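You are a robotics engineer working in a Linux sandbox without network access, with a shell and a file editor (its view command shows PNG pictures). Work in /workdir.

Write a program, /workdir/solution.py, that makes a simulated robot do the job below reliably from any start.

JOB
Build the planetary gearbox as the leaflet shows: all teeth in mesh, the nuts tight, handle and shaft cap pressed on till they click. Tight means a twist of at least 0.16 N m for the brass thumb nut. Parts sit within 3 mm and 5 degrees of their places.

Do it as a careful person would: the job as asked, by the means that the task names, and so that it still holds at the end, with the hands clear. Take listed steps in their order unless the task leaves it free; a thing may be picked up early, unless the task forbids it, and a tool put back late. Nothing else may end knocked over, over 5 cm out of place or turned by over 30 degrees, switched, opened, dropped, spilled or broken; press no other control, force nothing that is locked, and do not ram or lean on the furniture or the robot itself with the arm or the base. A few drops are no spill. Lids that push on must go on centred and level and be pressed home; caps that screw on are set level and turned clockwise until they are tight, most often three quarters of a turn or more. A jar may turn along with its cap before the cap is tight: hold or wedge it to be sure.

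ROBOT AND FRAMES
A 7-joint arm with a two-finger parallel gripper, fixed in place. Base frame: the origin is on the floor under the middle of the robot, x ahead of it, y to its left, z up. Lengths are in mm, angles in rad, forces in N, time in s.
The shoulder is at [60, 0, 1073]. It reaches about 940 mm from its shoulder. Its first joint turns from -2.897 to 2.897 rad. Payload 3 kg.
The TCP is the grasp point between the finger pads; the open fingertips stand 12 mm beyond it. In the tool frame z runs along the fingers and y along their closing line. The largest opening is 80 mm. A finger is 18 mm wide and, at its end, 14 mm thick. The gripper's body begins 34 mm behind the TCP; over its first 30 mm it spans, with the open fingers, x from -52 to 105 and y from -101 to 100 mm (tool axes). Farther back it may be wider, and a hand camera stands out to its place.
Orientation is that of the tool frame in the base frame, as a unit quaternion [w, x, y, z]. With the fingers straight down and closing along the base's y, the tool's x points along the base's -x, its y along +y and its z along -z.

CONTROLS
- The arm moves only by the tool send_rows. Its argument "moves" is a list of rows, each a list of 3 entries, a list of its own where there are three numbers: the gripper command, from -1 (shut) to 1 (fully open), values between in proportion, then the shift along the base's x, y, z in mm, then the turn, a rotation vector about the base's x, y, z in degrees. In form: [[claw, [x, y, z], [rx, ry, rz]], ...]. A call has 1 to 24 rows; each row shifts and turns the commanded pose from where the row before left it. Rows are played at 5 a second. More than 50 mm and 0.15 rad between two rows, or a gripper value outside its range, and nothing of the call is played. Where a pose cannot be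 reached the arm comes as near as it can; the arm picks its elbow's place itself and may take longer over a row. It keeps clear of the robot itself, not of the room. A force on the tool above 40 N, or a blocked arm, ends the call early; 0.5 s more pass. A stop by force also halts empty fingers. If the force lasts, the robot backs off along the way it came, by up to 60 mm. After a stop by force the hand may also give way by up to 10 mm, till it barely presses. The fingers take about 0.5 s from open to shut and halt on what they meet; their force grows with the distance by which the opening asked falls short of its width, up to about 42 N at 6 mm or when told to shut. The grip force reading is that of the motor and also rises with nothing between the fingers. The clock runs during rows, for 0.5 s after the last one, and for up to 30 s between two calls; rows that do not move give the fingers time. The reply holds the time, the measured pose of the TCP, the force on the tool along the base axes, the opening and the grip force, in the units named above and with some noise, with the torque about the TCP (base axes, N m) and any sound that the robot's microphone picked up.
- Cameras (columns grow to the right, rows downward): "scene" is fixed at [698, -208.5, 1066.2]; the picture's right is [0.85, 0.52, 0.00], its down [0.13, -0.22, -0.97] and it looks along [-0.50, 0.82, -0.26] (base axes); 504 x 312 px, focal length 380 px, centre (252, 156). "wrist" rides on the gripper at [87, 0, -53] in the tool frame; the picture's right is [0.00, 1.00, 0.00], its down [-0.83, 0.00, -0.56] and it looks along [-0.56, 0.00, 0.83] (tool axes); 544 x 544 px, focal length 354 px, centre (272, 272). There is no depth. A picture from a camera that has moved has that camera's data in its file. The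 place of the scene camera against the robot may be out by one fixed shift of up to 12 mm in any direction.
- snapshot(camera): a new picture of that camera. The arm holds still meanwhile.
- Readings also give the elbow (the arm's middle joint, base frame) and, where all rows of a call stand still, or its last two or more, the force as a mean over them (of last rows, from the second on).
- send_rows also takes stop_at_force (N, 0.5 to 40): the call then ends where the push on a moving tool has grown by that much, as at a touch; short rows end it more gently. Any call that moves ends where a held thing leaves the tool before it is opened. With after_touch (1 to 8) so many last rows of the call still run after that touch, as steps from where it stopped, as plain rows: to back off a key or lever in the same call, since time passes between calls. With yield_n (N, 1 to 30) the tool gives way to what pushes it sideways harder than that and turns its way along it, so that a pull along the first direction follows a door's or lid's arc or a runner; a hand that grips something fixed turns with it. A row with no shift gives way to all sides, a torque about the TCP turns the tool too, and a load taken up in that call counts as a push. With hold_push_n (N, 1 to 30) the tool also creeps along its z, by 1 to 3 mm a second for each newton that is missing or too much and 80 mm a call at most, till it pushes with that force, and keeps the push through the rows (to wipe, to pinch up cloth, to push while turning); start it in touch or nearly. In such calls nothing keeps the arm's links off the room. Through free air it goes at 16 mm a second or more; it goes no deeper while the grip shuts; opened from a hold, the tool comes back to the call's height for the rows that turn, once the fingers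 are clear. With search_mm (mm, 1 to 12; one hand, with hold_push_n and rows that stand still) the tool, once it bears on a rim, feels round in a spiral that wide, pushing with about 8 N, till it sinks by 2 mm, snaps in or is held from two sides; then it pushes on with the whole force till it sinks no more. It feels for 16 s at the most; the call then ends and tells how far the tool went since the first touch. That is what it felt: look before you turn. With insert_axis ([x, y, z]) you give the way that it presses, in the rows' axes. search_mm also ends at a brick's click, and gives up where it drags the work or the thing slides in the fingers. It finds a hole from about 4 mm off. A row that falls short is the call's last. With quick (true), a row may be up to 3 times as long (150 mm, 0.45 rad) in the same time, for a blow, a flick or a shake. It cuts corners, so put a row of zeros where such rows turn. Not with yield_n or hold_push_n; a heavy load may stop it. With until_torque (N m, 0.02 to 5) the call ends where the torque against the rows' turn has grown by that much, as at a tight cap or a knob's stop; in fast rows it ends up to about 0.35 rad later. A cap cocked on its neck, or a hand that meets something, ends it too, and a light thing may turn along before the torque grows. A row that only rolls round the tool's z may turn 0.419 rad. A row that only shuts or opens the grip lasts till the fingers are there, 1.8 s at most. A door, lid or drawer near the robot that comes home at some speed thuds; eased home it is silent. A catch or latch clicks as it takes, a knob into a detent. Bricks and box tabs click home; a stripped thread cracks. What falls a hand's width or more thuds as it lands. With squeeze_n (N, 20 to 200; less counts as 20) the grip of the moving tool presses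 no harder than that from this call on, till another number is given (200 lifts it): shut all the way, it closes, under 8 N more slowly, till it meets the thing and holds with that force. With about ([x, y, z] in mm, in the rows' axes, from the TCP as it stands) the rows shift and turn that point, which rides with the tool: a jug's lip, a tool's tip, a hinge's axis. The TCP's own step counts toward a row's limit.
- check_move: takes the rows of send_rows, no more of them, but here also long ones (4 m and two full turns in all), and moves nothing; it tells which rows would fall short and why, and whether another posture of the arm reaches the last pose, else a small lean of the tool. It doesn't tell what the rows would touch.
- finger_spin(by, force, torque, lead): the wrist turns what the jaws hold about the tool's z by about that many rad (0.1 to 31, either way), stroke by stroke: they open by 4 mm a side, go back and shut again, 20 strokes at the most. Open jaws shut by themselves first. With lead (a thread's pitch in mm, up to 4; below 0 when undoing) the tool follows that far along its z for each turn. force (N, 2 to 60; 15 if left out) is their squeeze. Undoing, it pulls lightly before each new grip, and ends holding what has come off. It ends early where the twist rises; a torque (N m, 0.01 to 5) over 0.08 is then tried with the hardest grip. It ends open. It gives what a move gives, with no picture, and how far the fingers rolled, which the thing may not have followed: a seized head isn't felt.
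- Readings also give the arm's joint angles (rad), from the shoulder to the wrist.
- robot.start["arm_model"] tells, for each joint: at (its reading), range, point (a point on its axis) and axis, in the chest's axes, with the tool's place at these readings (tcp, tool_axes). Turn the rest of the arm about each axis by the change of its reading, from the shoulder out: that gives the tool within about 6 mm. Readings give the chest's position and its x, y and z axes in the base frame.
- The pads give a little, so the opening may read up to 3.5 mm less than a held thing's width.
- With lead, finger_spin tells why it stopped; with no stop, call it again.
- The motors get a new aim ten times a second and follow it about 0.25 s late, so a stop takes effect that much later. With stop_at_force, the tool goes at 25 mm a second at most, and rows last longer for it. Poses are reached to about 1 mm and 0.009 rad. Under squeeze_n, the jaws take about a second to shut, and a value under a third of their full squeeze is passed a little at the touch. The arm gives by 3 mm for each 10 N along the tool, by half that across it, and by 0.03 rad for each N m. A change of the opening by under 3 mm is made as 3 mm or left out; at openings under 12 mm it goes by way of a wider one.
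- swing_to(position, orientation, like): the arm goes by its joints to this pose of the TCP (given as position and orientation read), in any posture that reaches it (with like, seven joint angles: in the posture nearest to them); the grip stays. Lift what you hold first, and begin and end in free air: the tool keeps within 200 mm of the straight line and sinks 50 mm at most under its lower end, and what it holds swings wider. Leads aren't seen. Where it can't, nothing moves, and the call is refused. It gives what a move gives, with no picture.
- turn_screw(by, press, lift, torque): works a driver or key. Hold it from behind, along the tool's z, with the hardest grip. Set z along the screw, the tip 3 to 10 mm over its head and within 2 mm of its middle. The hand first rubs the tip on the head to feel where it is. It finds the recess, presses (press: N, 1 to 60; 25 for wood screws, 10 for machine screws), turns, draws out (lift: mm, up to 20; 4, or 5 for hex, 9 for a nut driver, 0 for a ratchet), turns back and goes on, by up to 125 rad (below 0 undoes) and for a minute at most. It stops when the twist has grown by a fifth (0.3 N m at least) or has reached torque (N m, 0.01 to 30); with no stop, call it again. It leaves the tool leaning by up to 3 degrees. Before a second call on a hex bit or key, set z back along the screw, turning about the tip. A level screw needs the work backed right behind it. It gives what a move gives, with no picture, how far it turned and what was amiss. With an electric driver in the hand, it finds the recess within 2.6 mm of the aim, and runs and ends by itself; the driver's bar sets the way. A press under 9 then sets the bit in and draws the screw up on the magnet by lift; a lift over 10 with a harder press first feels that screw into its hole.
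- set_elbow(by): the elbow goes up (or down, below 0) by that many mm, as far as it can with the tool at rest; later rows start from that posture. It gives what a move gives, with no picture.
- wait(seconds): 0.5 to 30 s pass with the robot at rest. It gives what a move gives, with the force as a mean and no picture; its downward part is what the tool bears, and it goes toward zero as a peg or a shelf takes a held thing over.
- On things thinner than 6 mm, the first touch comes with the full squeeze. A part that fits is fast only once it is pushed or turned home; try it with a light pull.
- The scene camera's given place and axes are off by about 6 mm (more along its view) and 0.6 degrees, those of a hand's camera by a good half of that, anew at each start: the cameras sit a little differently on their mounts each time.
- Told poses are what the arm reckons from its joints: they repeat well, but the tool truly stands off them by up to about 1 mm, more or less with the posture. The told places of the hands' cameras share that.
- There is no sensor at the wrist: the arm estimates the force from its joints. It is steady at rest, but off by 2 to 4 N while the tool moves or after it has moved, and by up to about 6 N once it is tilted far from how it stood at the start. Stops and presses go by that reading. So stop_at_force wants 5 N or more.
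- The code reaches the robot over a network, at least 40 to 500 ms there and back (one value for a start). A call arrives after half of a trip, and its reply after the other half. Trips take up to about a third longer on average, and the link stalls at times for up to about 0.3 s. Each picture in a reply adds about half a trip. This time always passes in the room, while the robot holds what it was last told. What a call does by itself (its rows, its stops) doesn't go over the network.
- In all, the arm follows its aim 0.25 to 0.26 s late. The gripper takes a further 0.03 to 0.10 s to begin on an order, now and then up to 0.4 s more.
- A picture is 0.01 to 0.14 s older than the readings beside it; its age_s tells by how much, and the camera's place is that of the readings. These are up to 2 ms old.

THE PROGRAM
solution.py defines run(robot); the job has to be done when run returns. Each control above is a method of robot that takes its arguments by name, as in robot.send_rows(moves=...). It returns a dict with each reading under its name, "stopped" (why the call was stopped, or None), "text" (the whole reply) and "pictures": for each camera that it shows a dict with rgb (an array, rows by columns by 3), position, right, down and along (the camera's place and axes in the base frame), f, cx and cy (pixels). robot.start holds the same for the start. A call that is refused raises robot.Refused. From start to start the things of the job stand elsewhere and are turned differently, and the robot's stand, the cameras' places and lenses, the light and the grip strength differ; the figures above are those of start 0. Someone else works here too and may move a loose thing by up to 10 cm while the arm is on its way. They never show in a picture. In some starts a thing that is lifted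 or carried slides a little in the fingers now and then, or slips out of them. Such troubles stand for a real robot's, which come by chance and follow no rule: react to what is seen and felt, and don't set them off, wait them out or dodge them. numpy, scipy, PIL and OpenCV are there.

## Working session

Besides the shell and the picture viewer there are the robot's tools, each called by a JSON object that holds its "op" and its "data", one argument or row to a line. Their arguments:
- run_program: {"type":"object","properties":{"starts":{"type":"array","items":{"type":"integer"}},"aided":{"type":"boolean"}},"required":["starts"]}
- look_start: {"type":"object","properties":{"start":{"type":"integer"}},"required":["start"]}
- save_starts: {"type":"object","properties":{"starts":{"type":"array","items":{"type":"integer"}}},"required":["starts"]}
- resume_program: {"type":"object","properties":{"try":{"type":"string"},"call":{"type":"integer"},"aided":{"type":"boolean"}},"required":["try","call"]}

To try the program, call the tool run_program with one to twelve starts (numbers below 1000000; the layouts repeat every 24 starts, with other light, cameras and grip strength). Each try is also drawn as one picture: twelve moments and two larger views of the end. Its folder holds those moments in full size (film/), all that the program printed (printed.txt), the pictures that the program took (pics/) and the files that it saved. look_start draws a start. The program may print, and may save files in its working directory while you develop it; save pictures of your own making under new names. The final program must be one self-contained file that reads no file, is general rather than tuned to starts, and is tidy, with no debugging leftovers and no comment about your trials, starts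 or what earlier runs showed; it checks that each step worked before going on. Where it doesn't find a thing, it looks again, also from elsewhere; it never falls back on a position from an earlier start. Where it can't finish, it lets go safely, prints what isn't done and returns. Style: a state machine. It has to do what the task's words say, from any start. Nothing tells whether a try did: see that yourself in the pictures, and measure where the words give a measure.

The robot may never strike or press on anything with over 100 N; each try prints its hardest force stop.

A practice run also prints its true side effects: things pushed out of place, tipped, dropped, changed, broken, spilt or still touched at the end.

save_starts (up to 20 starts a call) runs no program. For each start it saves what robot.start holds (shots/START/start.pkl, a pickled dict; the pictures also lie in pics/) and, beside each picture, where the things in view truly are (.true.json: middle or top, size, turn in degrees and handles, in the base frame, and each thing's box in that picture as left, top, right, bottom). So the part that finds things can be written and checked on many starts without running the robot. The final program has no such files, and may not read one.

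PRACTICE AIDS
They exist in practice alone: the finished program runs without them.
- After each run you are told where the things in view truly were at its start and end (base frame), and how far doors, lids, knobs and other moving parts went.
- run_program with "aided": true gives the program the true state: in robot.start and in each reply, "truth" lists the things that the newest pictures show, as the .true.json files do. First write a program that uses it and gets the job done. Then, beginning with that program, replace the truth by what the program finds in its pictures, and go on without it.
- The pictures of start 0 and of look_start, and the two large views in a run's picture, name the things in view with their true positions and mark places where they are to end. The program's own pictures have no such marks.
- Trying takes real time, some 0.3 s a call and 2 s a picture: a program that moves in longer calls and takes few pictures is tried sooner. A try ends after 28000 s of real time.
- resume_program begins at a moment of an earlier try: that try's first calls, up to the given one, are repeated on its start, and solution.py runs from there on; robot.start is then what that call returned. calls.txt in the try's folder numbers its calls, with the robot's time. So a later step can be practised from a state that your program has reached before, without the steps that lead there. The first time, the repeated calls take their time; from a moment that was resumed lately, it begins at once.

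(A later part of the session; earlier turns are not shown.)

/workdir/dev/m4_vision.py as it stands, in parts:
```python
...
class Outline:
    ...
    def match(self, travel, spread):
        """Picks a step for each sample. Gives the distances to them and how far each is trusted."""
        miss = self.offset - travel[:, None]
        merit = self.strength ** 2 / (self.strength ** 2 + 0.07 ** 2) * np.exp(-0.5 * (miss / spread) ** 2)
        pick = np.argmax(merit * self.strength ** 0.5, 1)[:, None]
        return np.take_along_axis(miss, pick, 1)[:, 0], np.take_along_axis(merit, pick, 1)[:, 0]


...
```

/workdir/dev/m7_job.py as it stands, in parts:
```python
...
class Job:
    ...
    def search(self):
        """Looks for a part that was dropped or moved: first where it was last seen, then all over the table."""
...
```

```bash
cd /workdir; tail -3 mon.txt; for k in 7 6 2; do echo "== $k"; python dev/lg.py 023_start$k; grep -E "TRUTH|TWIST|finger_spin|heard" runs/023_start$k/log.txt | sed -E "s/'name': 'brass thumb nut', //; s/'size'[^]]*\], //; s/, 'box.*//; s/\{'by': 25, 'force': 15, //; s/mean force: \[[^]]*\]//" | cut -c1-220 | awk '/^TWIST/{printf "%s  ", $0; next}{print}' | cut -c1-250; done
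```

```text
== 7

   0 t0 None: surve
  34 t55 collar: appro take carry align align lower spin tight retre check
 137 t313 nut: appro take carry align align lower spin tight retre check
 241 t532 nut: appro take carry align align lower spin tight retre check
 350 t985 False: withd repor
finger_spin 'torque': 0.25, 'lead': 1.0} t226.8 p[464.3, 652.5, 817.1] F[1.8, -0.2, -0.1] T[0.2, 0.17, 0.04] gap36.6 q7 1.26  | fingers rolled: 11.886 | strokes: 6 | stopped: the twist at the wrist rose to the torque ask
TWIST open 0.097 [0.1, 0.09, 0.1] q7 -0.284 gap 36.6 0.1  TWIST shut 0.013 [0.04, 0.02, -0.02] q7 -0.278 gap 22.4 36.4  TWIST by 1 0.177 [0.17, 0.18, 0.18] q7 -0.267 gap 22.4 37.1  TWIST by 1 0.14 [0.16, 0.13, 0.13] q7 -0.251 gap 22.4 37.4  TWIST by 
TWIST open 0.027 [0.04, 0.0, 0.04] q7 -0.166 gap 36.6 0.0  TWIST shut 0.033 [0.04, 0.03, 0.03] q7 -0.164 gap 22.4 37.2  TWIST by 1 0.233 [0.24, 0.22, 0.24] q7 -0.159 gap 22.4 36.9  TWIST by 1 0.263 [0.29, 0.26, 0.24] q7 -0.147 gap 22.4 37.2  TWIST by
TRUTH before spin {'centre': [445.0, 526.0, 814.0], 'yaw': 52.0, 'tilt': 0, 'foot_top_z': [808.0, 821.0]}
TRUTH before spin {'centre': [464.0, 653.0, 808.0], 'yaw': -31.0, 'tilt': 0, 'foot_top_z': [802.0, 815.0]}
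TRUTH after spin {'centre': [345.0, 606.0, 808.0], 'yaw': -51.0, 'tilt': 0, 'foot_top_z': [802.0, 815.0]}
TRUTH after spin {'centre': [445.0, 526.0, 808.0], 'yaw': 53.0, 'tilt': 0, 'foot_top_z': [802.0, 815.0]}
TRUTH after spin {'centre': [464.0, 653.0, 808.0], 'yaw': -32.0, 'tilt': 0, 'foot_top_z': [802.0, 815.0]}
finger_spin 'torque': 0.25, 'lead': 1.0} t685.6 p[445.8, 525.6, 816.5] F[1.5, 0.8, -0.5] T[0.14, 0.12, 0.03] gap36.3 q7 2.07  | fingers rolled: 16.057 | strokes: 6
TRUTH after finger_spin {'centre': [345.0, 606.0, 808.0], 'yaw': -50.0, 'tilt': 0, 'foot_top_z': [802.0, 815.0]}
TRUTH after finger_spin {'centre': [446.0, 526.0, 808.0], 'yaw': 52.0, 'tilt': 0, 'foot_top_z': [802.0, 815.0]}
TRUTH after finger_spin {'centre': [464.0, 653.0, 808.0], 'yaw': -31.0, 'tilt': 0, 'foot_top_z': [802.0, 815.0]}
finger_spin 'torque': 0.25, 'lead': 1.0} t755.9 p[446.4, 523.8, 815.9] F[1.5, 0.2, 0.1] T[0.15, 0.16, 0.09] gap36.3 q7 2.07  | fingers rolled: 15.708 | strokes: 6
TRUTH after finger_spin {'centre': [346.0, 605.0, 808.0], 'yaw': -51.0, 'tilt': 0, 'foot_top_z': [802.0, 815.0]}
TRUTH after finger_spin {'centre': [446.0, 525.0, 808.0], 'yaw': 52.0, 'tilt': 0, 'foot_top_z': [802.0, 815.0]}
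TRUTH after finger_spin {'centre': [465.0, 652.0, 808.0], 'yaw': -31.0, 'tilt': 0, 'foot_top_z': [802.0, 815.0]}
finger_spin 'torque': 0.25, 'lead': 1.0} t827.2 p[445.8, 524.1, 815.3] F[0.4, 0.1, -0.7] T[0.15, -0.01, 0.05] gap36.3 q7 2.07  | fingers rolled: 15.708 | strokes: 6
TRUTH after finger_spin {'centre': [346.0, 604.0, 808.0], 'yaw': -51.0, 'tilt': 0, 'foot_top_z': [802.0, 815.0]}
TRUTH after finger_spin {'centre': [445.0, 524.0, 808.0], 'yaw': 52.0, 'tilt': 0, 'foot_top_z': [802.0, 815.0]}
TRUTH after finger_spin {'centre': [465.0, 651.0, 808.0], 'yaw': -32.0, 'tilt': 0, 'foot_top_z': [802.0, 815.0]}
finger_spin 'torque': 0.25, 'lead': 1.0} t897.6 p[445.7, 523.0, 815.1] F[1.9, 0.4, -1.9] T[0.16, 0.15, -0.09] gap36.3 q7 2.09  | fingers rolled: 15.708 | strokes: 6
TRUTH after finger_spin {'centre': [346.0, 604.0, 808.0], 'yaw': -51.0, 'tilt': 0, 'foot_top_z': [802.0, 815.0]}
TRUTH after finger_spin {'centre': [445.0, 524.0, 808.0], 'yaw': 52.0, 'tilt': 0, 'foot_top_z': [802.0, 815.0]}
TRUTH after finger_spin {'centre': [465.0, 651.0, 808.0], 'yaw': -32.0, 'tilt': 0, 'foot_top_z': [802.0, 815.0]}
TWIST open 0.03 [0.03, 0.03, 0.03] q7 -0.171 gap 36.3 0.0  TWIST shut -0.063 [-0.05, -0.07, -0.07] q7 -0.171 gap 22.8 36.7  TRUTH shut {'centre': [346.0, 604.0, 808.0], 'yaw': -51.0, 'tilt': 0, 'foot_top_z': [802.0, 815.0]}
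TRUTH shut {'centre': [445.0, 524.0, 808.0], 'yaw': 52.0, 'tilt': 0, 'foot_top_z': [802.0, 815.0]}
TRUTH shut {'centre': [465.0, 651.0, 808.0], 'yaw': -32.0, 'tilt': 0, 'foot_top_z': [802.0, 815.0]}
TWIST by 1 0.087 [0.09, 0.09, 0.08] q7 -0.159 gap 22.8 36.8  TRUTH by 1 {'centre': [346.0, 604.0, 808.0], 'yaw': -51.0, 'tilt': 0, 'foot_top_z': [802.0, 815.0]}
TRUTH by 1 {'centre': [445.0, 524.0, 808.0], 'yaw': 52.0, 'tilt': 0, 'foot_top_z': [802.0, 815.0]}
TRUTH by 1 {'centre': [465.0, 651.0, 808.0], 'yaw': -32.0, 'tilt': 0, 'foot_top_z': [802.0, 815.0]}
TWIST by 1 0.09 [0.1, 0.1, 0.07] q7 -0.14 gap 22.8 37.2  TRUTH by 1 {'centre': [346.0, 604.0, 808.0], 'yaw': -51.0, 'tilt': 0, 'foot_top_z': [802.0, 815.0]}
TRUTH by 1 {'centre': [445.0, 524.0, 808.0], 'yaw': 52.0, 'tilt': 0, 'foot_top_z': [802.0, 815.0]}
TRUTH by 1 {'centre': [465.0, 651.0, 808.0], 'yaw': -32.0, 'tilt': 0, 'foot_top_z': [802.0, 815.0]}
TWIST by 2 0.05 [0.07, 0.05, 0.03] q7 -0.112 gap 22.4 37.5  TRUTH by 2 {'centre': [346.0, 604.0, 808.0], 'yaw': -51.0, 'tilt': 0, 'foot_top_z': [802.0, 815.0]}
TRUTH by 2 {'centre': [445.0, 524.0, 808.0], 'yaw': 52.0, 'tilt': 0, 'foot_top_z': [802.0, 815.0]}
TRUTH by 2 {'centre': [465.0, 651.0, 808.0], 'yaw': -32.0, 'tilt': 0, 'foot_top_z': [802.0, 815.0]}
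TWIST by 2 0.073 [0.13, 0.06, 0.03] q7 -0.082 gap 22.4 37.2  TRUTH by 2 {'centre': [346.0, 604.0, 808.0], 'yaw': -51.0, 'tilt': 0, 'foot_top_z': [802.0, 815.0]}
TRUTH by 2 {'centre': [445.0, 524.0, 808.0], 'yaw': 52.0, 'tilt': 0, 'foot_top_z': [802.0, 815.0]}
TRUTH by 2 {'centre': [465.0, 651.0, 808.0], 'yaw': -32.0, 'tilt': 0, 'foot_top_z': [802.0, 815.0]}
TWIST by 4 0.26 [0.26, 0.3, 0.22] q7 -0.028 gap 22.4 36.7  TRUTH by 4 {'centre': [346.0, 604.0, 808.0], 'yaw': -51.0, 'tilt': 0, 'foot_top_z': [802.0, 815.0]}
TRUTH by 4 {'centre': [445.0, 524.0, 808.0], 'yaw': 52.0, 'tilt': 0, 'foot_top_z': [802.0, 815.0]}
TRUTH by 4 {'centre': [465.0, 651.0, 808.0], 'yaw': -32.0, 'tilt': 0, 'foot_top_z': [802.0, 815.0]}
TWIST by 5 0.403 [0.4, 0.44, 0.37] q7 0.054 gap 22.8 37.5  TRUTH by 5 {'centre': [346.0, 604.0, 808.0], 'yaw': -51.0, 'tilt': 0, 'foot_top_z': [802.0, 815.0]}
TRUTH by 5 {'centre': [445.0, 524.0, 808.0], 'yaw': 52.0, 'tilt': 0, 'foot_top_z': [802.0, 815.0]}
TRUTH by 5 {'centre': [465.0, 651.0, 808.0], 'yaw': -32.0, 'tilt': 0, 'foot_top_z': [802.0, 815.0]}
TWIST by 10 0.19 [0.21, 0.19, 0.17] q7 0.211 gap 23.1 37.6  TRUTH by 10 {'centre': [346.0, 604.0, 808.0], 'yaw': -51.0, 'tilt': 0, 'foot_top_z': [802.0, 815.0]}
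TRUTH by 10 {'centre': [445.0, 524.0, 808.0], 'yaw': 52.0, 'tilt': 0, 'foot_top_z': [802.0, 815.0]}
TRUTH by 10 {'centre': [465.0, 651.0, 808.0], 'yaw': -32.0, 'tilt': 0, 'foot_top_z': [802.0, 815.0]}
TWIST by 15 0.19 [0.21, 0.18, 0.18] q7 0.438 gap 22.4 37.7  TRUTH by 15 {'centre': [346.0, 604.0, 808.0], 'yaw': -51.0, 'tilt': 0, 'foot_top_z': [802.0, 815.0]}
TRUTH by 15 {'centre': [445.0, 524.0, 808.0], 'yaw': 52.0, 'tilt': 0, 'foot_top_z': [802.0, 815.0]}
TRUTH by 15 {'centre': [465.0, 651.0, 808.0], 'yaw': -32.0, 'tilt': 0, 'foot_top_z': [802.0, 815.0]}
TWIST by 20 0.1 [0.11, 0.09, 0.1] q7 0.752 gap 22.8 36.8  TRUTH by 20 {'centre': [346.0, 604.0, 808.0], 'yaw': -51.0, 'tilt': 0, 'foot_top_z': [802.0, 815.0]}
TRUTH by 20 {'centre': [445.0, 524.0, 808.0], 'yaw': 52.0, 'tilt': 0, 'foot_top_z': [802.0, 815.0]}
TRUTH by 20 {'centre': [465.0, 651.0, 808.0], 'yaw': -32.0, 'tilt': 0, 'foot_top_z': [802.0, 815.0]}
TWIST by 30 0.033 [0.04, 0.03, 0.03] q7 1.218 gap 22.8 36.9  TRUTH by 30 {'centre': [346.0, 604.0, 808.0], 'yaw': -51.0, 'tilt': 0, 'foot_top_z': [802.0, 815.0]}
TRUTH by 30 {'centre': [445.0, 524.0, 808.0], 'yaw': 52.0, 'tilt': 0, 'foot_top_z': [802.0, 815.0]}
TRUTH by 30 {'centre': [465.0, 651.0, 808.0], 'yaw': -32.0, 'tilt': 0, 'foot_top_z': [802.0, 815.0]}
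TWIST open 0.027 [0.03, 0.04, 0.01] q7 1.218 gap 33.7 0.1  TRUTH open {'centre': [346.0, 604.0, 808.0], 'yaw': -51.0, 'tilt': 0, 'foot_top_z': [802.0, 815.0]}
TRUTH open {'centre': [445.0, 524.0, 808.0], 'yaw': 52.0, 'tilt': 0, 'foot_top_z': [802.0, 815.0]}
TRUTH open {'centre': [465.0, 651.0, 808.0], 'yaw': -32.0, 'tilt': 0, 'foot_top_z': [802.0, 815.0]}
== 6

   0 t0 None: surve
  34 t48 collar: appro take carry align align lower spin tight retre check
 134 t285 nut: appro take carry align align lower spin tight retre check
 236 t480 nut: appro searc <it cannot be found>
 244 t493 nut: appro take carry align align lower spin tight retre check
 345 t681 False: withd repor
finger_spin 'torque': 0.25, 'lead': 1.0} t213.6 p[417.0, 532.5, 816.0] F[-1.7, 1.4, 1.0] T[-0.36, -0.04, -0.1] gap35.8 q7 -1.84  | fingers rolled: 9.477 | strokes: 7 | stopped: the twist at the wrist rose to the torque a
TWIST open -0.11 [-0.11, -0.11, -0.11] q7 -1.845 gap 35.8 0.0  TWIST shut -0.09 [-0.09, -0.09, -0.09] q7 -1.845 gap 22.5 43.1  TWIST by 1 0.23 [0.28, 0.22, 0.19] q7 -1.84 gap 22.5 43.3  TWIST by 1 0.247 [0.3, 0.22, 0.22] q7 -1.826 gap 22.7 42.3  TWIS
TWIST open -0.16 [-0.16, -0.16, -0.16] q7 -0.187 gap 36.5 0.1  TWIST shut -0.057 [-0.05, -0.06, -0.06] q7 -0.18 gap 23.0 43.3  TWIST by 1 0.237 [0.24, 0.24, 0.23] q7 -0.169 gap 23.0 42.7  TWIST by 1 0.147 [0.15, 0.14, 0.15] q7 -0.154 gap 22.9 43.2  T
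TWIST open 0.11 [0.11, 0.11, 0.11] q7 -0.346 gap 35.8 0.1  TWIST shut 0.11 [0.11, 0.11, 0.11] q7 -0.344 gap 22.9 43.0  TWIST by 1 0.373 [0.36, 0.37, 0.39] q7 -0.335 gap 22.9 42.8  TWIST by 1 0.107 [0.17, 0.1, 0.05] q7 -0.319 gap 22.9 43.6  TWIST by 2
== 2

   0 t0 None: surve
  34 t52 collar: appro take carry !DROP searc <it cannot be found>
  50 t95 nut: appro take carry align align lower spin tight retre check
 153 t317 nut: appro take carry align align lower spin tight retre check
 263 t763 nut: withd repor
finger_spin 'torque': 0.25, 'lead': 1.0} t239.2 p[627.9, 312.1, 818.8] F[0.9, 0.0, 0.1] T[0.07, 0.03, -0.11] gap36.8 q7 0.77  | fingers rolled: 11.502 | strokes: 6 | stopped: the twist at the wrist rose to the torque ask
TWIST open -0.027 [-0.03, -0.02, -0.03] q7 -0.314 gap 36.8 0.1  TWIST shut -0.063 [-0.07, -0.06, -0.06] q7 -0.314 gap 23.0 29.0  TWIST by 1 0.037 [0.05, 0.04, 0.02] q7 -0.304 gap 23.0 28.8  TWIST by 1 0.07 [0.07, 0.07, 0.07] q7 -0.283 gap 23.0 29.4  
TRUTH after spin {'centre': [627.0, 313.0, 808.0], 'yaw': -6.0, 'tilt': 0, 'foot_top_z': [802.0, 815.0]}
finger_spin 'torque': 0.4, 'lead': 1.0} t479.6 p[611.1, 185.3, 820.6] F[2.2, 0.0, -1.5] T[-0.11, 0.33, -0.12] gap36.8 q7 0.20  | fingers rolled: 10.996 | strokes: 10
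TRUTH after finger_spin {'centre': [627.0, 313.0, 808.0], 'yaw': -6.0, 'tilt': 0, 'foot_top_z': [802.0, 815.0]}
finger_spin 'torque': 0.4, 'lead': 1.0} t551.9 p[610.1, 184.9, 821.2] F[0.8, -1.0, -0.2] T[0.14, -0.06, -0.06] gap35.8 q7 1.14  | fingers rolled: 10.489 | strokes: 10
TRUTH after finger_spin {'centre': [627.0, 313.0, 808.0], 'yaw': -6.0, 'tilt': 0, 'foot_top_z': [802.0, 815.0]}
finger_spin 'torque': 0.4, 'lead': 1.0} t617.6 p[609.7, 184.1, 822.5] F[1.7, 0.6, -1.5] T[-0.09, 0.22, -0.03] gap35.8 q7 2.06  | fingers rolled: 16.755 | strokes: 6
TRUTH after finger_spin {'centre': [627.0, 313.0, 808.0], 'yaw': -6.0, 'tilt': 0, 'foot_top_z': [802.0, 815.0]}
finger_spin 'torque': 0.4, 'lead': 1.0} t685.7 p[610.1, 184.2, 822.6] F[0.5, -0.1, -0.1] T[-0.24, 0.1, -0.08] gap35.5 q7 1.13  | fingers rolled: 7.924 | strokes: 9 | stopped: it turns too hard, or the strokes slip, at ab
TRUTH after finger_spin {'centre': [627.0, 312.0, 808.0], 'yaw': -6.0, 'tilt': 0, 'foot_top_z': [802.0, 815.0]}
TWIST open -0.12 [-0.12, -0.13, -0.11] q7 -0.255 gap 35.5 0.1  TWIST shut -0.103 [-0.11, -0.1, -0.1] q7 -0.251 gap 22.4 29.1  TRUTH shut {'centre': [626.0, 312.0, 808.0], 'yaw': -6.0, 'tilt': 0, 'foot_top_z': [802.0, 815.0]}
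TWIST by 1 0.053 [0.07, 0.05, 0.04] q7 -0.243 gap 22.4 29.5  TRUTH by 1 {'centre': [626.0, 312.0, 808.0], 'yaw': -6.0, 'tilt': 0, 'foot_top_z': [802.0, 815.0]}
TWIST by 1 0.1 [0.12, 0.09, 0.09] q7 -0.229 gap 22.4 28.5  TRUTH by 1 {'centre': [626.0, 312.0, 808.0], 'yaw': -6.0, 'tilt': 0, 'foot_top_z': [802.0, 815.0]}
TWIST by 2 0.113 [0.17, 0.08, 0.09] q7 -0.194 gap 22.4 28.9  TRUTH by 2 {'centre': [626.0, 312.0, 808.0], 'yaw': -6.0, 'tilt': 0, 'foot_top_z': [802.0, 815.0]}
TWIST by 2 0.18 [0.17, 0.16, 0.21] q7 -0.161 gap 22.4 28.6  TRUTH by 2 {'centre': [626.0, 312.0, 808.0], 'yaw': -6.0, 'tilt': 0, 'foot_top_z': [802.0, 815.0]}
TWIST by 4 0.127 [0.12, 0.14, 0.12] q7 -0.099 gap 22.7 29.2  TRUTH by 4 {'centre': [626.0, 312.0, 808.0], 'yaw': -6.0, 'tilt': 0, 'foot_top_z': [802.0, 815.0]}
TWIST by 5 0.123 [0.14, 0.11, 0.12] q7 -0.021 gap 23.0 28.6  TRUTH by 5 {'centre': [626.0, 312.0, 808.0], 'yaw': -6.0, 'tilt': 0, 'foot_top_z': [802.0, 815.0]}
TWIST by 10 -0.17 [-0.13, -0.19, -0.19] q7 0.14 gap 22.4 28.9  TRUTH by 10 {'centre': [626.0, 312.0, 808.0], 'yaw': -6.0, 'tilt': 0, 'foot_top_z': [802.0, 815.0]}
TWIST by 15 0.13 [0.15, 0.14, 0.1] q7 0.367 gap 22.7 28.6  TRUTH by 15 {'centre': [626.0, 312.0, 808.0], 'yaw': -6.0, 'tilt': 0, 'foot_top_z': [802.0, 815.0]}
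TWIST by 20 0.083 [0.09, 0.08, 0.08] q7 0.681 gap 22.4 29.3  TRUTH by 20 {'centre': [626.0, 312.0, 808.0], 'yaw': -6.0, 'tilt': 0, 'foot_top_z': [802.0, 815.0]}
TWIST by 30 0.07 [0.07, 0.07, 0.07] q7 1.141 gap 22.4 28.9  TRUTH by 30 {'centre': [626.0, 312.0, 808.0], 'yaw': -6.0, 'tilt': 0, 'foot_top_z': [802.0, 815.0]}
TWIST open -0.003 [0.0, 0.0, -0.01] q7 1.148 gap 34.6 0.1  TRUTH open {'centre': [626.0, 312.0, 808.0], 'yaw': -6.0, 'tilt': 0, 'foot_top_z': [802.0, 815.0]}tail: cannot open 'mon.txt' for reading: No such file or directory
```

```bash
cd /workdir; for k in 7 6 2; do echo "== $k"; python - <<EOF
import re
out=''
for l in open('runs/023_start$k/log.txt'):
    if l.startswith('finger_spin'): print('  FS', re.search(r"torque': [\d.]+",l).group(0), l[l.index('fingers rolled'):].strip()[:220])
    if l.startswith('TWIST'):
        m=re.match(r'TWIST (.*?) (-?[\d.]+) \[.*gap ([\d.]+)',l); out+=' %s:%.2f(%s)'%(m[1].replace('by ',''),float(m[2]),m[3][1:])
        if m[1]=='open' and len(out)>60: print(out); out=''
EOF
done; grep -h "gripper_force" -r runs/0{08,21}*/log.txt | head -2; python dev/lg.py 023_start2 34 53 | cut -c1-200;  python dev/lg.py 023_start2 263 300 | cut -c1-200; python dev/lg.py 023_start2 153 192 -v | cut -c1-200
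```

```text
== 7
  FS torque': 0.25 fingers rolled: 11.886 | strokes: 6 | stopped: the twist at the wrist rose to the torque asked for
 open:0.10(6.6) shut:0.01(2.4) 1:0.18(2.4) 1:0.14(2.4) 2:0.26(2.4) 2:0.29(2.4) 4:0.37(2.4) 5:0.23(2.8) 10:0.07(2.8) 15:0.21(2.4) 20:-0.05(2.8) 30:-0.08(2.8) open:-0.03(3.7)
  FS torque': 0.4 fingers rolled: 4.102 | strokes: 5 | stopped: the twist at the wrist rose to the torque asked for
 open:0.03(6.6) shut:0.03(2.4) 1:0.23(2.4) 1:0.26(2.4) 2:0.22(2.4) 2:0.27(2.4) 4:0.10(2.8) 5:0.16(3.1) 10:0.06(2.4) 15:0.36(2.8) 20:0.04(2.4) 30:0.03(2.4) open:-0.08(3.7)
  FS torque': 0.25 fingers rolled: 16.057 | strokes: 6
  FS torque': 0.25 fingers rolled: 15.708 | strokes: 6
  FS torque': 0.25 fingers rolled: 15.708 | strokes: 6
  FS torque': 0.25 fingers rolled: 15.708 | strokes: 6
 open:0.03(6.3) shut:-0.06(2.8) 1:0.09(2.8) 1:0.09(2.8) 2:0.05(2.4) 2:0.07(2.4) 4:0.26(2.4) 5:0.40(2.8) 10:0.19(3.1) 15:0.19(2.4) 20:0.10(2.8) 30:0.03(2.8) open:0.03(3.7)
== 6
  FS torque': 0.25 fingers rolled: 9.477 | strokes: 7 | stopped: the twist at the wrist rose to the torque asked for
 open:-0.11(5.8) shut:-0.09(2.5) 1:0.23(2.5) 1:0.25(2.7) 2:0.30(2.7) 2:0.31(2.7) 4:0.26(2.9) 5:0.11(3.0) 10:-0.14(2.7) 15:0.09(2.9) 20:0.26(2.7) 30:0.20(2.7) open:0.07(3.5)
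  FS torque': 0.4 fingers rolled: 1.955 | strokes: 4 | stopped: the twist at the wrist rose to the torque asked for
 open:-0.16(6.5) shut:-0.06(3.0) 1:0.24(3.0) 1:0.15(2.9) 2:0.18(2.9) 2:0.04(2.7) 4:0.04(2.5) 5:0.25(2.7) 10:0.21(3.0) 15:0.07(2.7) 20:0.16(3.0) 30:0.04(3.0) open:-0.06(4.0)
  FS torque': 0.25 fingers rolled: 4.102 | strokes: 4 | stopped: the twist at the wrist rose to the torque asked for
 open:0.11(5.8) shut:0.11(2.9) 1:0.37(2.9) 1:0.11(2.9) 2:0.24(2.9) 2:0.18(2.9) 4:0.07(2.9) 5:0.12(2.5) 10:0.17(2.7) 15:-0.05(2.9) 20:0.01(2.9) 30:0.29(2.9) open:0.10(3.8)
== 2
  FS torque': 0.25 fingers rolled: 11.502 | strokes: 6 | stopped: the twist at the wrist rose to the torque asked for
 open:-0.03(6.8) shut:-0.06(3.0) 1:0.04(3.0) 1:0.07(3.0) 2:0.06(2.7) 2:-0.00(2.7) 4:0.24(2.7) 5:0.35(2.7) 10:-0.05(3.0) 15:-0.14(2.7) 20:-0.18(3.0) 30:-0.12(3.0) open:-0.12(3.9)
  FS torque': 0.4 fingers rolled: 10.996 | strokes: 10
  FS torque': 0.4 fingers rolled: 10.489 | strokes: 10
  FS torque': 0.4 fingers rolled: 16.755 | strokes: 6
  FS torque': 0.4 fingers rolled: 7.924 | strokes: 9 | stopped: it turns too hard, or the strokes slip, at about 0.25 N m
 open:-0.12(5.5) shut:-0.10(2.4) 1:0.05(2.4) 1:0.10(2.4) 2:0.11(2.4) 2:0.18(2.4) 4:0.13(2.7) 5:0.12(3.0) 10:-0.17(2.4) 15:0.13(2.7) 20:0.08(2.4) 30:0.07(2.4) open:-0.00(4.6)
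===== choose collar 52.3 call 34
REAL 1798680769.08 20.61
PLAN nut ((2.1), array([483.52, 8.84, 764.9 , -6.84, -0.04, 0.05]))
PLAN nut ((2.1), array([432.46, 1.88, 764.37, -3.57, 0.04, -0.15]))
PLAN nut ((2.0), array([529.94, 3.54, 764.79, -1.25, 0.07, 0.02]))
===== approach nut 52.3 call 34
VIEW 17
RESIGHT [ 0.02 -0.21 -0.41 -0.15 -0.1 -0. ] 0.72 [0.72]
VIEW 18
DOWN [ 0.15 -0.03 -0.5 -0.18 -0.17 -0. ] 0.68 [588.96 32.62 748.78]
===== take nut 81.2 call 41
===== carry nut 83.9 call 43
{} t86.3 p[623.3, 153.6, 849.6] F[0.9, -1.7, -0.8] gap0.0 q7 -0.04 stopped in row 8: the held thing left the tool; the commanded pose is now the measured one
DROPPED
===== search nut 86.3 call 44
SETBACK it cannot be found
VIEW 19
VIEW 20
VIEW 21
BOX True [-0.13 0.29 0.06 0. 0. -0.01 0. 0. 0. ] [0.84] angle 60.0 tip [0. 0. 0.]
 seen nut [599.3 145.6 748.5] 0.79 (array([599.32, 145.8 , 738.19]), 0, np.True_)
DETECT nut [(array([599.32, 145.8 , 738.19]), 0)]
===== choose nut 95.0 call 50
REAL 1798680799.12 22.69
PLAN nut ((2.1), array([483.52, 8.84, 764.9 , -6.84, -0.04, 0.05]))
PLAN nut ((2.1), array([432.46, 1.88, 764.37, -3.57, 0.04, -0.15]))
PLAN nut None
===== approach nut 95.0 call 50
VIEW 22
RESIGHT [-0.28 0.15 -0.25 -0.19 0.13 -0. ] 0.75 [0.67]
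VIEW 23
DOWN [-0.32 0. -0.12 -0.39 0.25 -0. ] 0.70 [491.84 14.14 748.76]
===== check nut 762.6 call 263
===== choose nut 762.6 call 263
REAL 1798681474.45 27.58
PLAN nut None
===== withdraw nut 762.6 call 263
===== report nut 765.4 call 264

===== check nut 316.6 call 153
===== choose nut 316.6 call 153
REAL 1798681022.10 24.96
PLAN nut ((2.2), array([483.52, 8.84, 764.9 , -6.84, -0.04, 0.05]))
PLAN nut None
===== approach nut 316.6 call 153
{} t320.8 p[537.7, 74.1, 813.3] F[1.1, -0.5, 0.8] gap57.6 q7 1.26 
VIEW 26
RESIGHT [-0.24 0.15 -1.1 0.27 -0.03 -0. ] 0.69 [0.69]
{} t324.6 p[538.0, 74.3, 813.3] F[1.9, -0.3, 0.5] gap36.8 q7 0.03 
{} t325.5 p[536.8, 74.3, 795.1] F[0.7, 0.3, -0.1] gap36.8 q7 0.01 
{'stop_at_force': 8} t327.7 p[537.5, 74.4, 769.3] F[1.5, 0.9, 1.2] gap36.8 q7 -0.02 
VIEW 27
DOWN [-0.13 0.3 -0.71 0.36 0.01 -0. ] 0.65 [537.53 74.45 748.69]
{'stop_at_force': 8} t329.5 p[537.8, 74.2, 763.9] F[1.4, 0.3, -0.2] gap36.8 q7 -0.02 
===== take nut 329.5 call 160
{} t330.7 p[537.6, 74.1, 763.7] F[1.3, 0.4, -0.2] gap22.7 q7 -0.02 
{} t332.2 p[538.0, 74.4, 777.8] F[1.0, 0.3, -1.6] gap22.7 q7 -0.01 
===== carry nut 332.2 call 162
{} t334.8 p[612.1, 186.1, 849.5] F[-0.5, -0.2, 0.0] gap22.7 q7 -0.04 
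===== align nut 334.8 call 163
VIEW 28
BOX True [-0.25 0.33 0.16 -0. 0. 0.2 0. 0. 0. ] [0.82 0.63] angle 60.0 tip [0. 0. 0.]
HELD [ 0.12 -0.06 0.16 0.14 -0.08 0. ] 0.82
OFFSET [ -0.04 -0.28 31.45 0.16 -0.33 -80.12] drop 0.0
{} t338.3 p[612.4, 186.2, 849.9] F[0.6, -0.6, -0.6] gap22.7 q7 -1.29 
===== align nut 338.3 call 165
VIEW 29
BOX True [-0.01 -0.08 0.08 -0. 0.01 -0.05 0. 0. 0. ] [0.77 0.67] angle 60.0 tip [0. 0. 0.]
HELD [ 0.37 -0. 0.14 0.68 -6.12 0. ] 0.35
SLID 0.7 [-0.59 -0. 2.62 0.64 -0.67 -0. ] 0.66
OFFSET [ 0.01 0.34 29.46 0.76 -0.49 -0.13] drop 0.0
{} t339.9 p[612.2, 186.2, 836.9] F[0.4, -0.5, -0.6] gap22.7 q7 -1.28 
{} t340.9 p[613.1, 185.5, 835.5] F[-0.3, -0.2, 0.2] gap22.7 q7 -1.29 
{} t341.8 p[612.1, 186.0, 833.7] F[0.6, -0.7, -1.3] gap22.7 q7 -1.28 
{} t342.8 p[612.2, 186.2, 832.7] F[1.0, -0.6, -1.1] gap22.7 q7 -1.28 
AIMED [-0.19 0.34 12.26 -0.01 0.03 0.03]
===== lower nut 342.8 call 170
{'stop_at_force': 8} t344.6 p[611.7, 186.0, 825.7] F[0.8, 0.3, 1.1] gap22.7 q7 -1.28 
===== spin nut 344.6 call 171
TRUTH before spin {'name': 'brass thumb nut', 'centre': [627.0, 313.0, 808.0], 'size': [24.0, 24.0, 13.0], 'yaw': -6.0, 'tilt': 0, 'foot_top_z': [802.0, 815.0]}
{} t347.9 p[611.9, 185.2, 825.0] F[0.1, 1.2, -0.2] gap22.7 q7 1.59 
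{} t351.8 p[612.0, 186.2, 824.7] F[0.6, 1.3, -1.1] gap33.9 q7 -3.08 
{} t356.0 p[611.6, 186.4, 823.7] F[0.3, 2.4, -0.3] gap23.0 q7 1.58 
{} t360.1 p[611.6, 185.6, 823.7] F[1.3, 1.0, -0.5] gap33.9 q7 -3.08 
{} t364.3 p[611.8, 186.5, 823.4] F[-3.2, 2.3, 1.4] gap23.0 q7 1.58 
{} t368.3 p[612.0, 185.4, 823.5] F[0.7, 0.6, 0.2] gap33.9 q7 -3.09 
{} t372.4 p[611.8, 185.8, 822.6] F[-2.1, 2.3, -0.1] gap23.0 q7 1.59 
{} t376.2 p[612.0, 185.9, 822.1] F[0.9, -0.9, 0.0] gap33.9 q7 -3.07 
{} t380.4 p[611.8, 186.0, 821.2] F[-1.2, 0.7, -0.5] gap23.0 q7 1.58 
{} t384.4 p[612.6, 185.2, 821.9] F[1.3, -0.5, 0.3] gap33.9 q7 -3.07 
{} t388.5 p[611.7, 186.0, 820.6] F[-2.4, 2.5, 0.4] gap23.0 q7 1.58 
{} t392.5 p[611.8, 185.2, 820.4] F[0.5, -0.8, -1.5] gap33.9 q7 -3.09 
{} t396.8 p[611.9, 185.6, 819.9] F[0.5, 0.0, -1.2] gap23.0 q7 1.56 
{} t400.6 p[612.2, 185.2, 820.0] F[1.8, 0.0, 0.5] gap33.9 q7 -3.08 
{} t403.8 p[611.8, 185.4, 819.6] F[1.9, -0.2, 0.0] gap23.0 q7 -0.36 
{} t405.5 p[612.3, 185.1, 819.5] F[1.3, 0.0, -0.4] gap34.2 q7 -1.28 
===== tighten nut 405.5 call 188
REAL 1798681118.70
TRUTH after spin {'name': 'brass thumb nut', 'centre': [627.0, 313.0, 808.0], 'size': [24.0, 24.0, 13.0], 'yaw': -6.0, 'tilt': 0, 'foot_top_z': [802.0, 815.0]}
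finger_spin {'by': 25, 'force': 15, 'torque': 0.4, 'lead': 1.0} t479.6 p[611.1, 185.3, 820.6] F[2.2, 0.0, -1.5] T[-0.11, 0.33, -0.12] gap36.8 q7 0.20 mean force: [1.98, 0.0, -1.08] | fingers rolled: 1
TRUTH after finger_spin {'name': 'brass thumb nut', 'centre': [627.0, 313.0, 808.0], 'size': [24.0, 24.0, 13.0], 'yaw': -6.0, 'tilt': 0, 'foot_top_z': [802.0, 815.0]}
finger_spin {'by': 25, 'force': 15, 'torque': 0.4, 'lead': 1.0} t551.9 p[610.1, 184.9, 821.2] F[0.8, -1.0, -0.2] T[0.14, -0.06, -0.06] gap35.8 q7 1.14 mean force: [0.8, -1.0, -0.18] | fingers rolled: 
TRUTH after finger_spin {'name': 'brass thumb nut', 'centre': [627.0, 313.0, 808.0], 'size': [24.0, 24.0, 13.0], 'yaw': -6.0, 'tilt': 0, 'foot_top_z': [802.0, 815.0]}
finger_spin {'by': 25, 'force': 15, 'torque': 0.4, 'lead': 1.0} t617.6 p[609.7, 184.1, 822.5] F[1.7, 0.6, -1.5] T[-0.09, 0.22, -0.03] gap35.8 q7 2.06 mean force: [1.39, 0.78, -1.41] | fingers rolled: 
TRUTH after finger_spin {'name': 'brass thumb nut', 'centre': [627.0, 313.0, 808.0], 'size': [24.0, 24.0, 13.0], 'yaw': -6.0, 'tilt': 0, 'foot_top_z': [802.0, 815.0]}
finger_spin {'by': 25, 'force': 15, 'torque': 0.4, 'lead': 1.0} t685.7 p[610.1, 184.2, 822.6] F[0.5, -0.1, -0.1] T[-0.24, 0.1, -0.08] gap35.5 q7 1.13 mean force: [0.58, -0.09, -0.16] | fingers rolled:
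TRUTH after finger_spin {'name': 'brass thumb nut', 'centre': [627.0, 312.0, 808.0], 'size': [24.0, 24.0, 13.0], 'yaw': -6.0, 'tilt': 0, 'foot_top_z': [802.0, 815.0]}
REAL 1798681389.59
{} t688.1 p[610.0, 183.7, 822.6] F[0.7, 0.3, -0.2] gap35.5 q7 -0.26 
TWIST open -0.12 [-0.12, -0.13, -0.11] q7 -0.25 gap 35.5 0.1
{} t693.0 p[609.7, 184.5, 822.5] F[-0.3, 1.3, -0.9] gap22.4 q7 -0.25 
TWIST shut -0.10 [-0.11, -0.1, -0.1] q7 -0.25 gap 22.4 29.1
TRUTH shut {'name': 'brass thumb nut', 'centre': [626.0, 312.0, 808.0], 'size': [24.0, 24.0, 13.0], 'yaw': -6.0, 'tilt': 0, 'foot_top_z': [802.0, 815.0]}
{} t698.7 p[609.7, 184.5, 822.5] F[0.5, 0.7, -0.9] gap22.4 q7 -0.24 
TWIST by 1 0.05 [0.07, 0.05, 0.04] q7 -0.24 gap 22.4 29.5
TRUTH by 1 {'name': 'brass thumb nut', 'centre': [626.0, 312.0, 808.0], 'size': [24.0, 24.0, 13.0], 'yaw': -6.0, 'tilt': 0, 'foot_top_z': [802.0, 815.0]}
{} t704.4 p[609.7, 184.5, 822.5] F[0.7, 0.6, -0.3] gap22.4 q7 -0.23 
TWIST by 1 0.1 [0.12, 0.09, 0.09] q7 -0.22 gap 22.4 28.5
TRUTH by 1 {'name': 'brass thumb nut', 'centre': [626.0, 312.0, 808.0], 'size': [24.0, 24.0, 13.0], 'yaw': -6.0, 'tilt': 0, 'foot_top_z': [802.0, 815.0]}
{} t710.1 p[609.8, 184.6, 822.5] F[0.9, 0.0, -0.8] gap22.4 q7 -0.19 
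TWIST by 2 0.11 [0.17, 0.08, 0.09] q7 -0.19 gap 22.4 28.9
TRUTH by 2 {'name': 'brass thumb nut', 'centre': [626.0, 312.0, 808.0], 'size': [24.0, 24.0, 13.0], 'yaw': -6.0, 'tilt': 0, 'foot_top_z': [802.0, 815.0]}
{} t715.8 p[609.8, 184.6, 822.5] F[-0.5, 0.2, -0.5] gap22.4 q7 -0.16 
TWIST by 2 0.18 [0.17, 0.16, 0.21] q7 -0.16 gap 22.4 28.6
TRUTH by 2 {'name': 'brass thumb nut', 'centre': [626.0, 312.0, 808.0], 'size': [24.0, 24.0, 13.0], 'yaw': -6.0, 'tilt': 0, 'foot_top_z': [802.0, 815.0]}
{} t721.7 p[609.9, 184.6, 822.5] F[2.3, 0.3, -1.1] gap22.7 q7 -0.10 
TWIST by 4 0.12 [0.12, 0.14, 0.12] q7 -0.09 gap 22.7 29.2
TRUTH by 4 {'name': 'brass thumb nut', 'centre': [626.0, 312.0, 808.0], 'size': [24.0, 24.0, 13.0], 'yaw': -6.0, 'tilt': 0, 'foot_top_z': [802.0, 815.0]}
{} t727.4 p[609.9, 184.6, 822.5] F[1.3, 0.4, 0.5] gap23.0 q7 -0.02 
TWIST by 5 0.12 [0.14, 0.11, 0.12] q7 -0.02 gap 23.0 28.6
TRUTH by 5 {'name': 'brass thumb nut', 'centre': [626.0, 312.0, 808.0], 'size': [24.0, 24.0, 13.0], 'yaw': -6.0, 'tilt': 0, 'foot_top_z': [802.0, 815.0]}
{} t733.0 p[610.0, 184.6, 822.5] F[1.2, -0.1, -1.2] gap22.4 q7 0.14 
TWIST by 10 -0.17 [-0.13, -0.19, -0.19] q7 0.14 gap 22.4 28.9
TRUTH by 10 {'name': 'brass thumb nut', 'centre': [626.0, 312.0, 808.0], 'size': [24.0, 24.0, 13.0], 'yaw': -6.0, 'tilt': 0, 'foot_top_z': [802.0, 815.0]}
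{} t738.9 p[610.0, 184.6, 822.5] F[0.1, -0.6, -0.7] gap22.7 q7 0.37 
TWIST by 15 0.13 [0.15, 0.14, 0.1] q7 0.36 gap 22.7 28.6
TRUTH by 15 {'name': 'brass thumb nut', 'centre': [626.0, 312.0, 808.0], 'size': [24.0, 24.0, 13.0], 'yaw': -6.0, 'tilt': 0, 'foot_top_z': [802.0, 815.0]}
{} t744.6 p[610.1, 184.4, 822.6] F[1.4, -0.8, -0.5] gap22.4 q7 0.68 
TWIST by 20 0.08 [0.09, 0.08, 0.08] q7 0.68 gap 22.4 29.3
TRUTH by 20 {'name': 'brass thumb nut', 'centre': [626.0, 312.0, 808.0], 'size': [24.0, 24.0, 13.0], 'yaw': -6.0, 'tilt': 0, 'foot_top_z': [802.0, 815.0]}
{} t750.3 p[610.0, 184.2, 822.7] F[1.0, 0.2, 0.0] gap22.4 q7 1.14 
TWIST by 30 0.07 [0.07, 0.07, 0.07] q7 1.14 gap 22.4 28.9
TRUTH by 30 {'name': 'brass thumb nut', 'centre': [626.0, 312.0, 808.0], 'size': [24.0, 24.0, 13.0], 'yaw': -6.0, 'tilt': 0, 'foot_top_z': [802.0, 815.0]}
{} t755.6 p[610.0, 184.2, 822.7] F[0.7, 0.2, 0.5] gap34.6 q7 1.15 
TWIST open -0.00 [0.0, 0.0, -0.01] q7 1.14 gap 34.6 0.1
TRUTH open {'name': 'brass thumb nut', 'centre': [626.0, 312.0, 808.0], 'size': [24.0, 24.0, 13.0], 'yaw': -6.0, 'tilt': 0, 'foot_top_z': [802.0, 815.0]}
```

View /workdir/runs/023_start2/film.png

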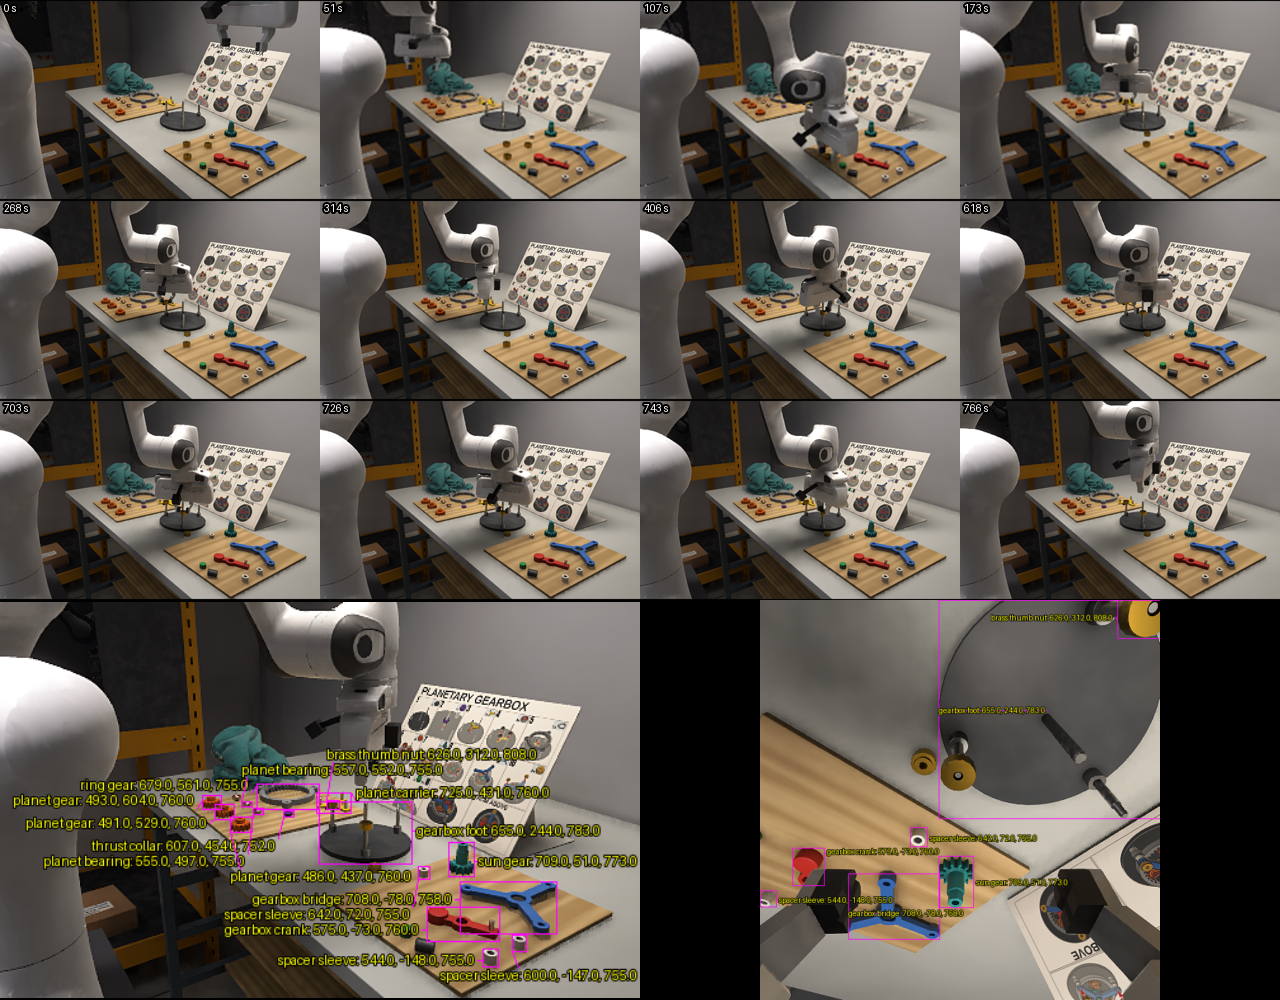

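```bash
cd /workdir; ls; wc -l dev/m*.py
```

```text
dev
dev_bak021
pics
runs
shots
solution.py
start0
    99 dev/m1_geometry.py
   125 dev/m2_shape.py
   138 dev/m3_parts.py
   275 dev/m4_vision.py
   132 dev/m4b_search.py
    84 dev/m4c_clutter.py
   138 dev/m5_arm.py
   227 dev/m6_plan.py
   978 dev/m7_job.py
     6 dev/mont.py
  2202 total
```

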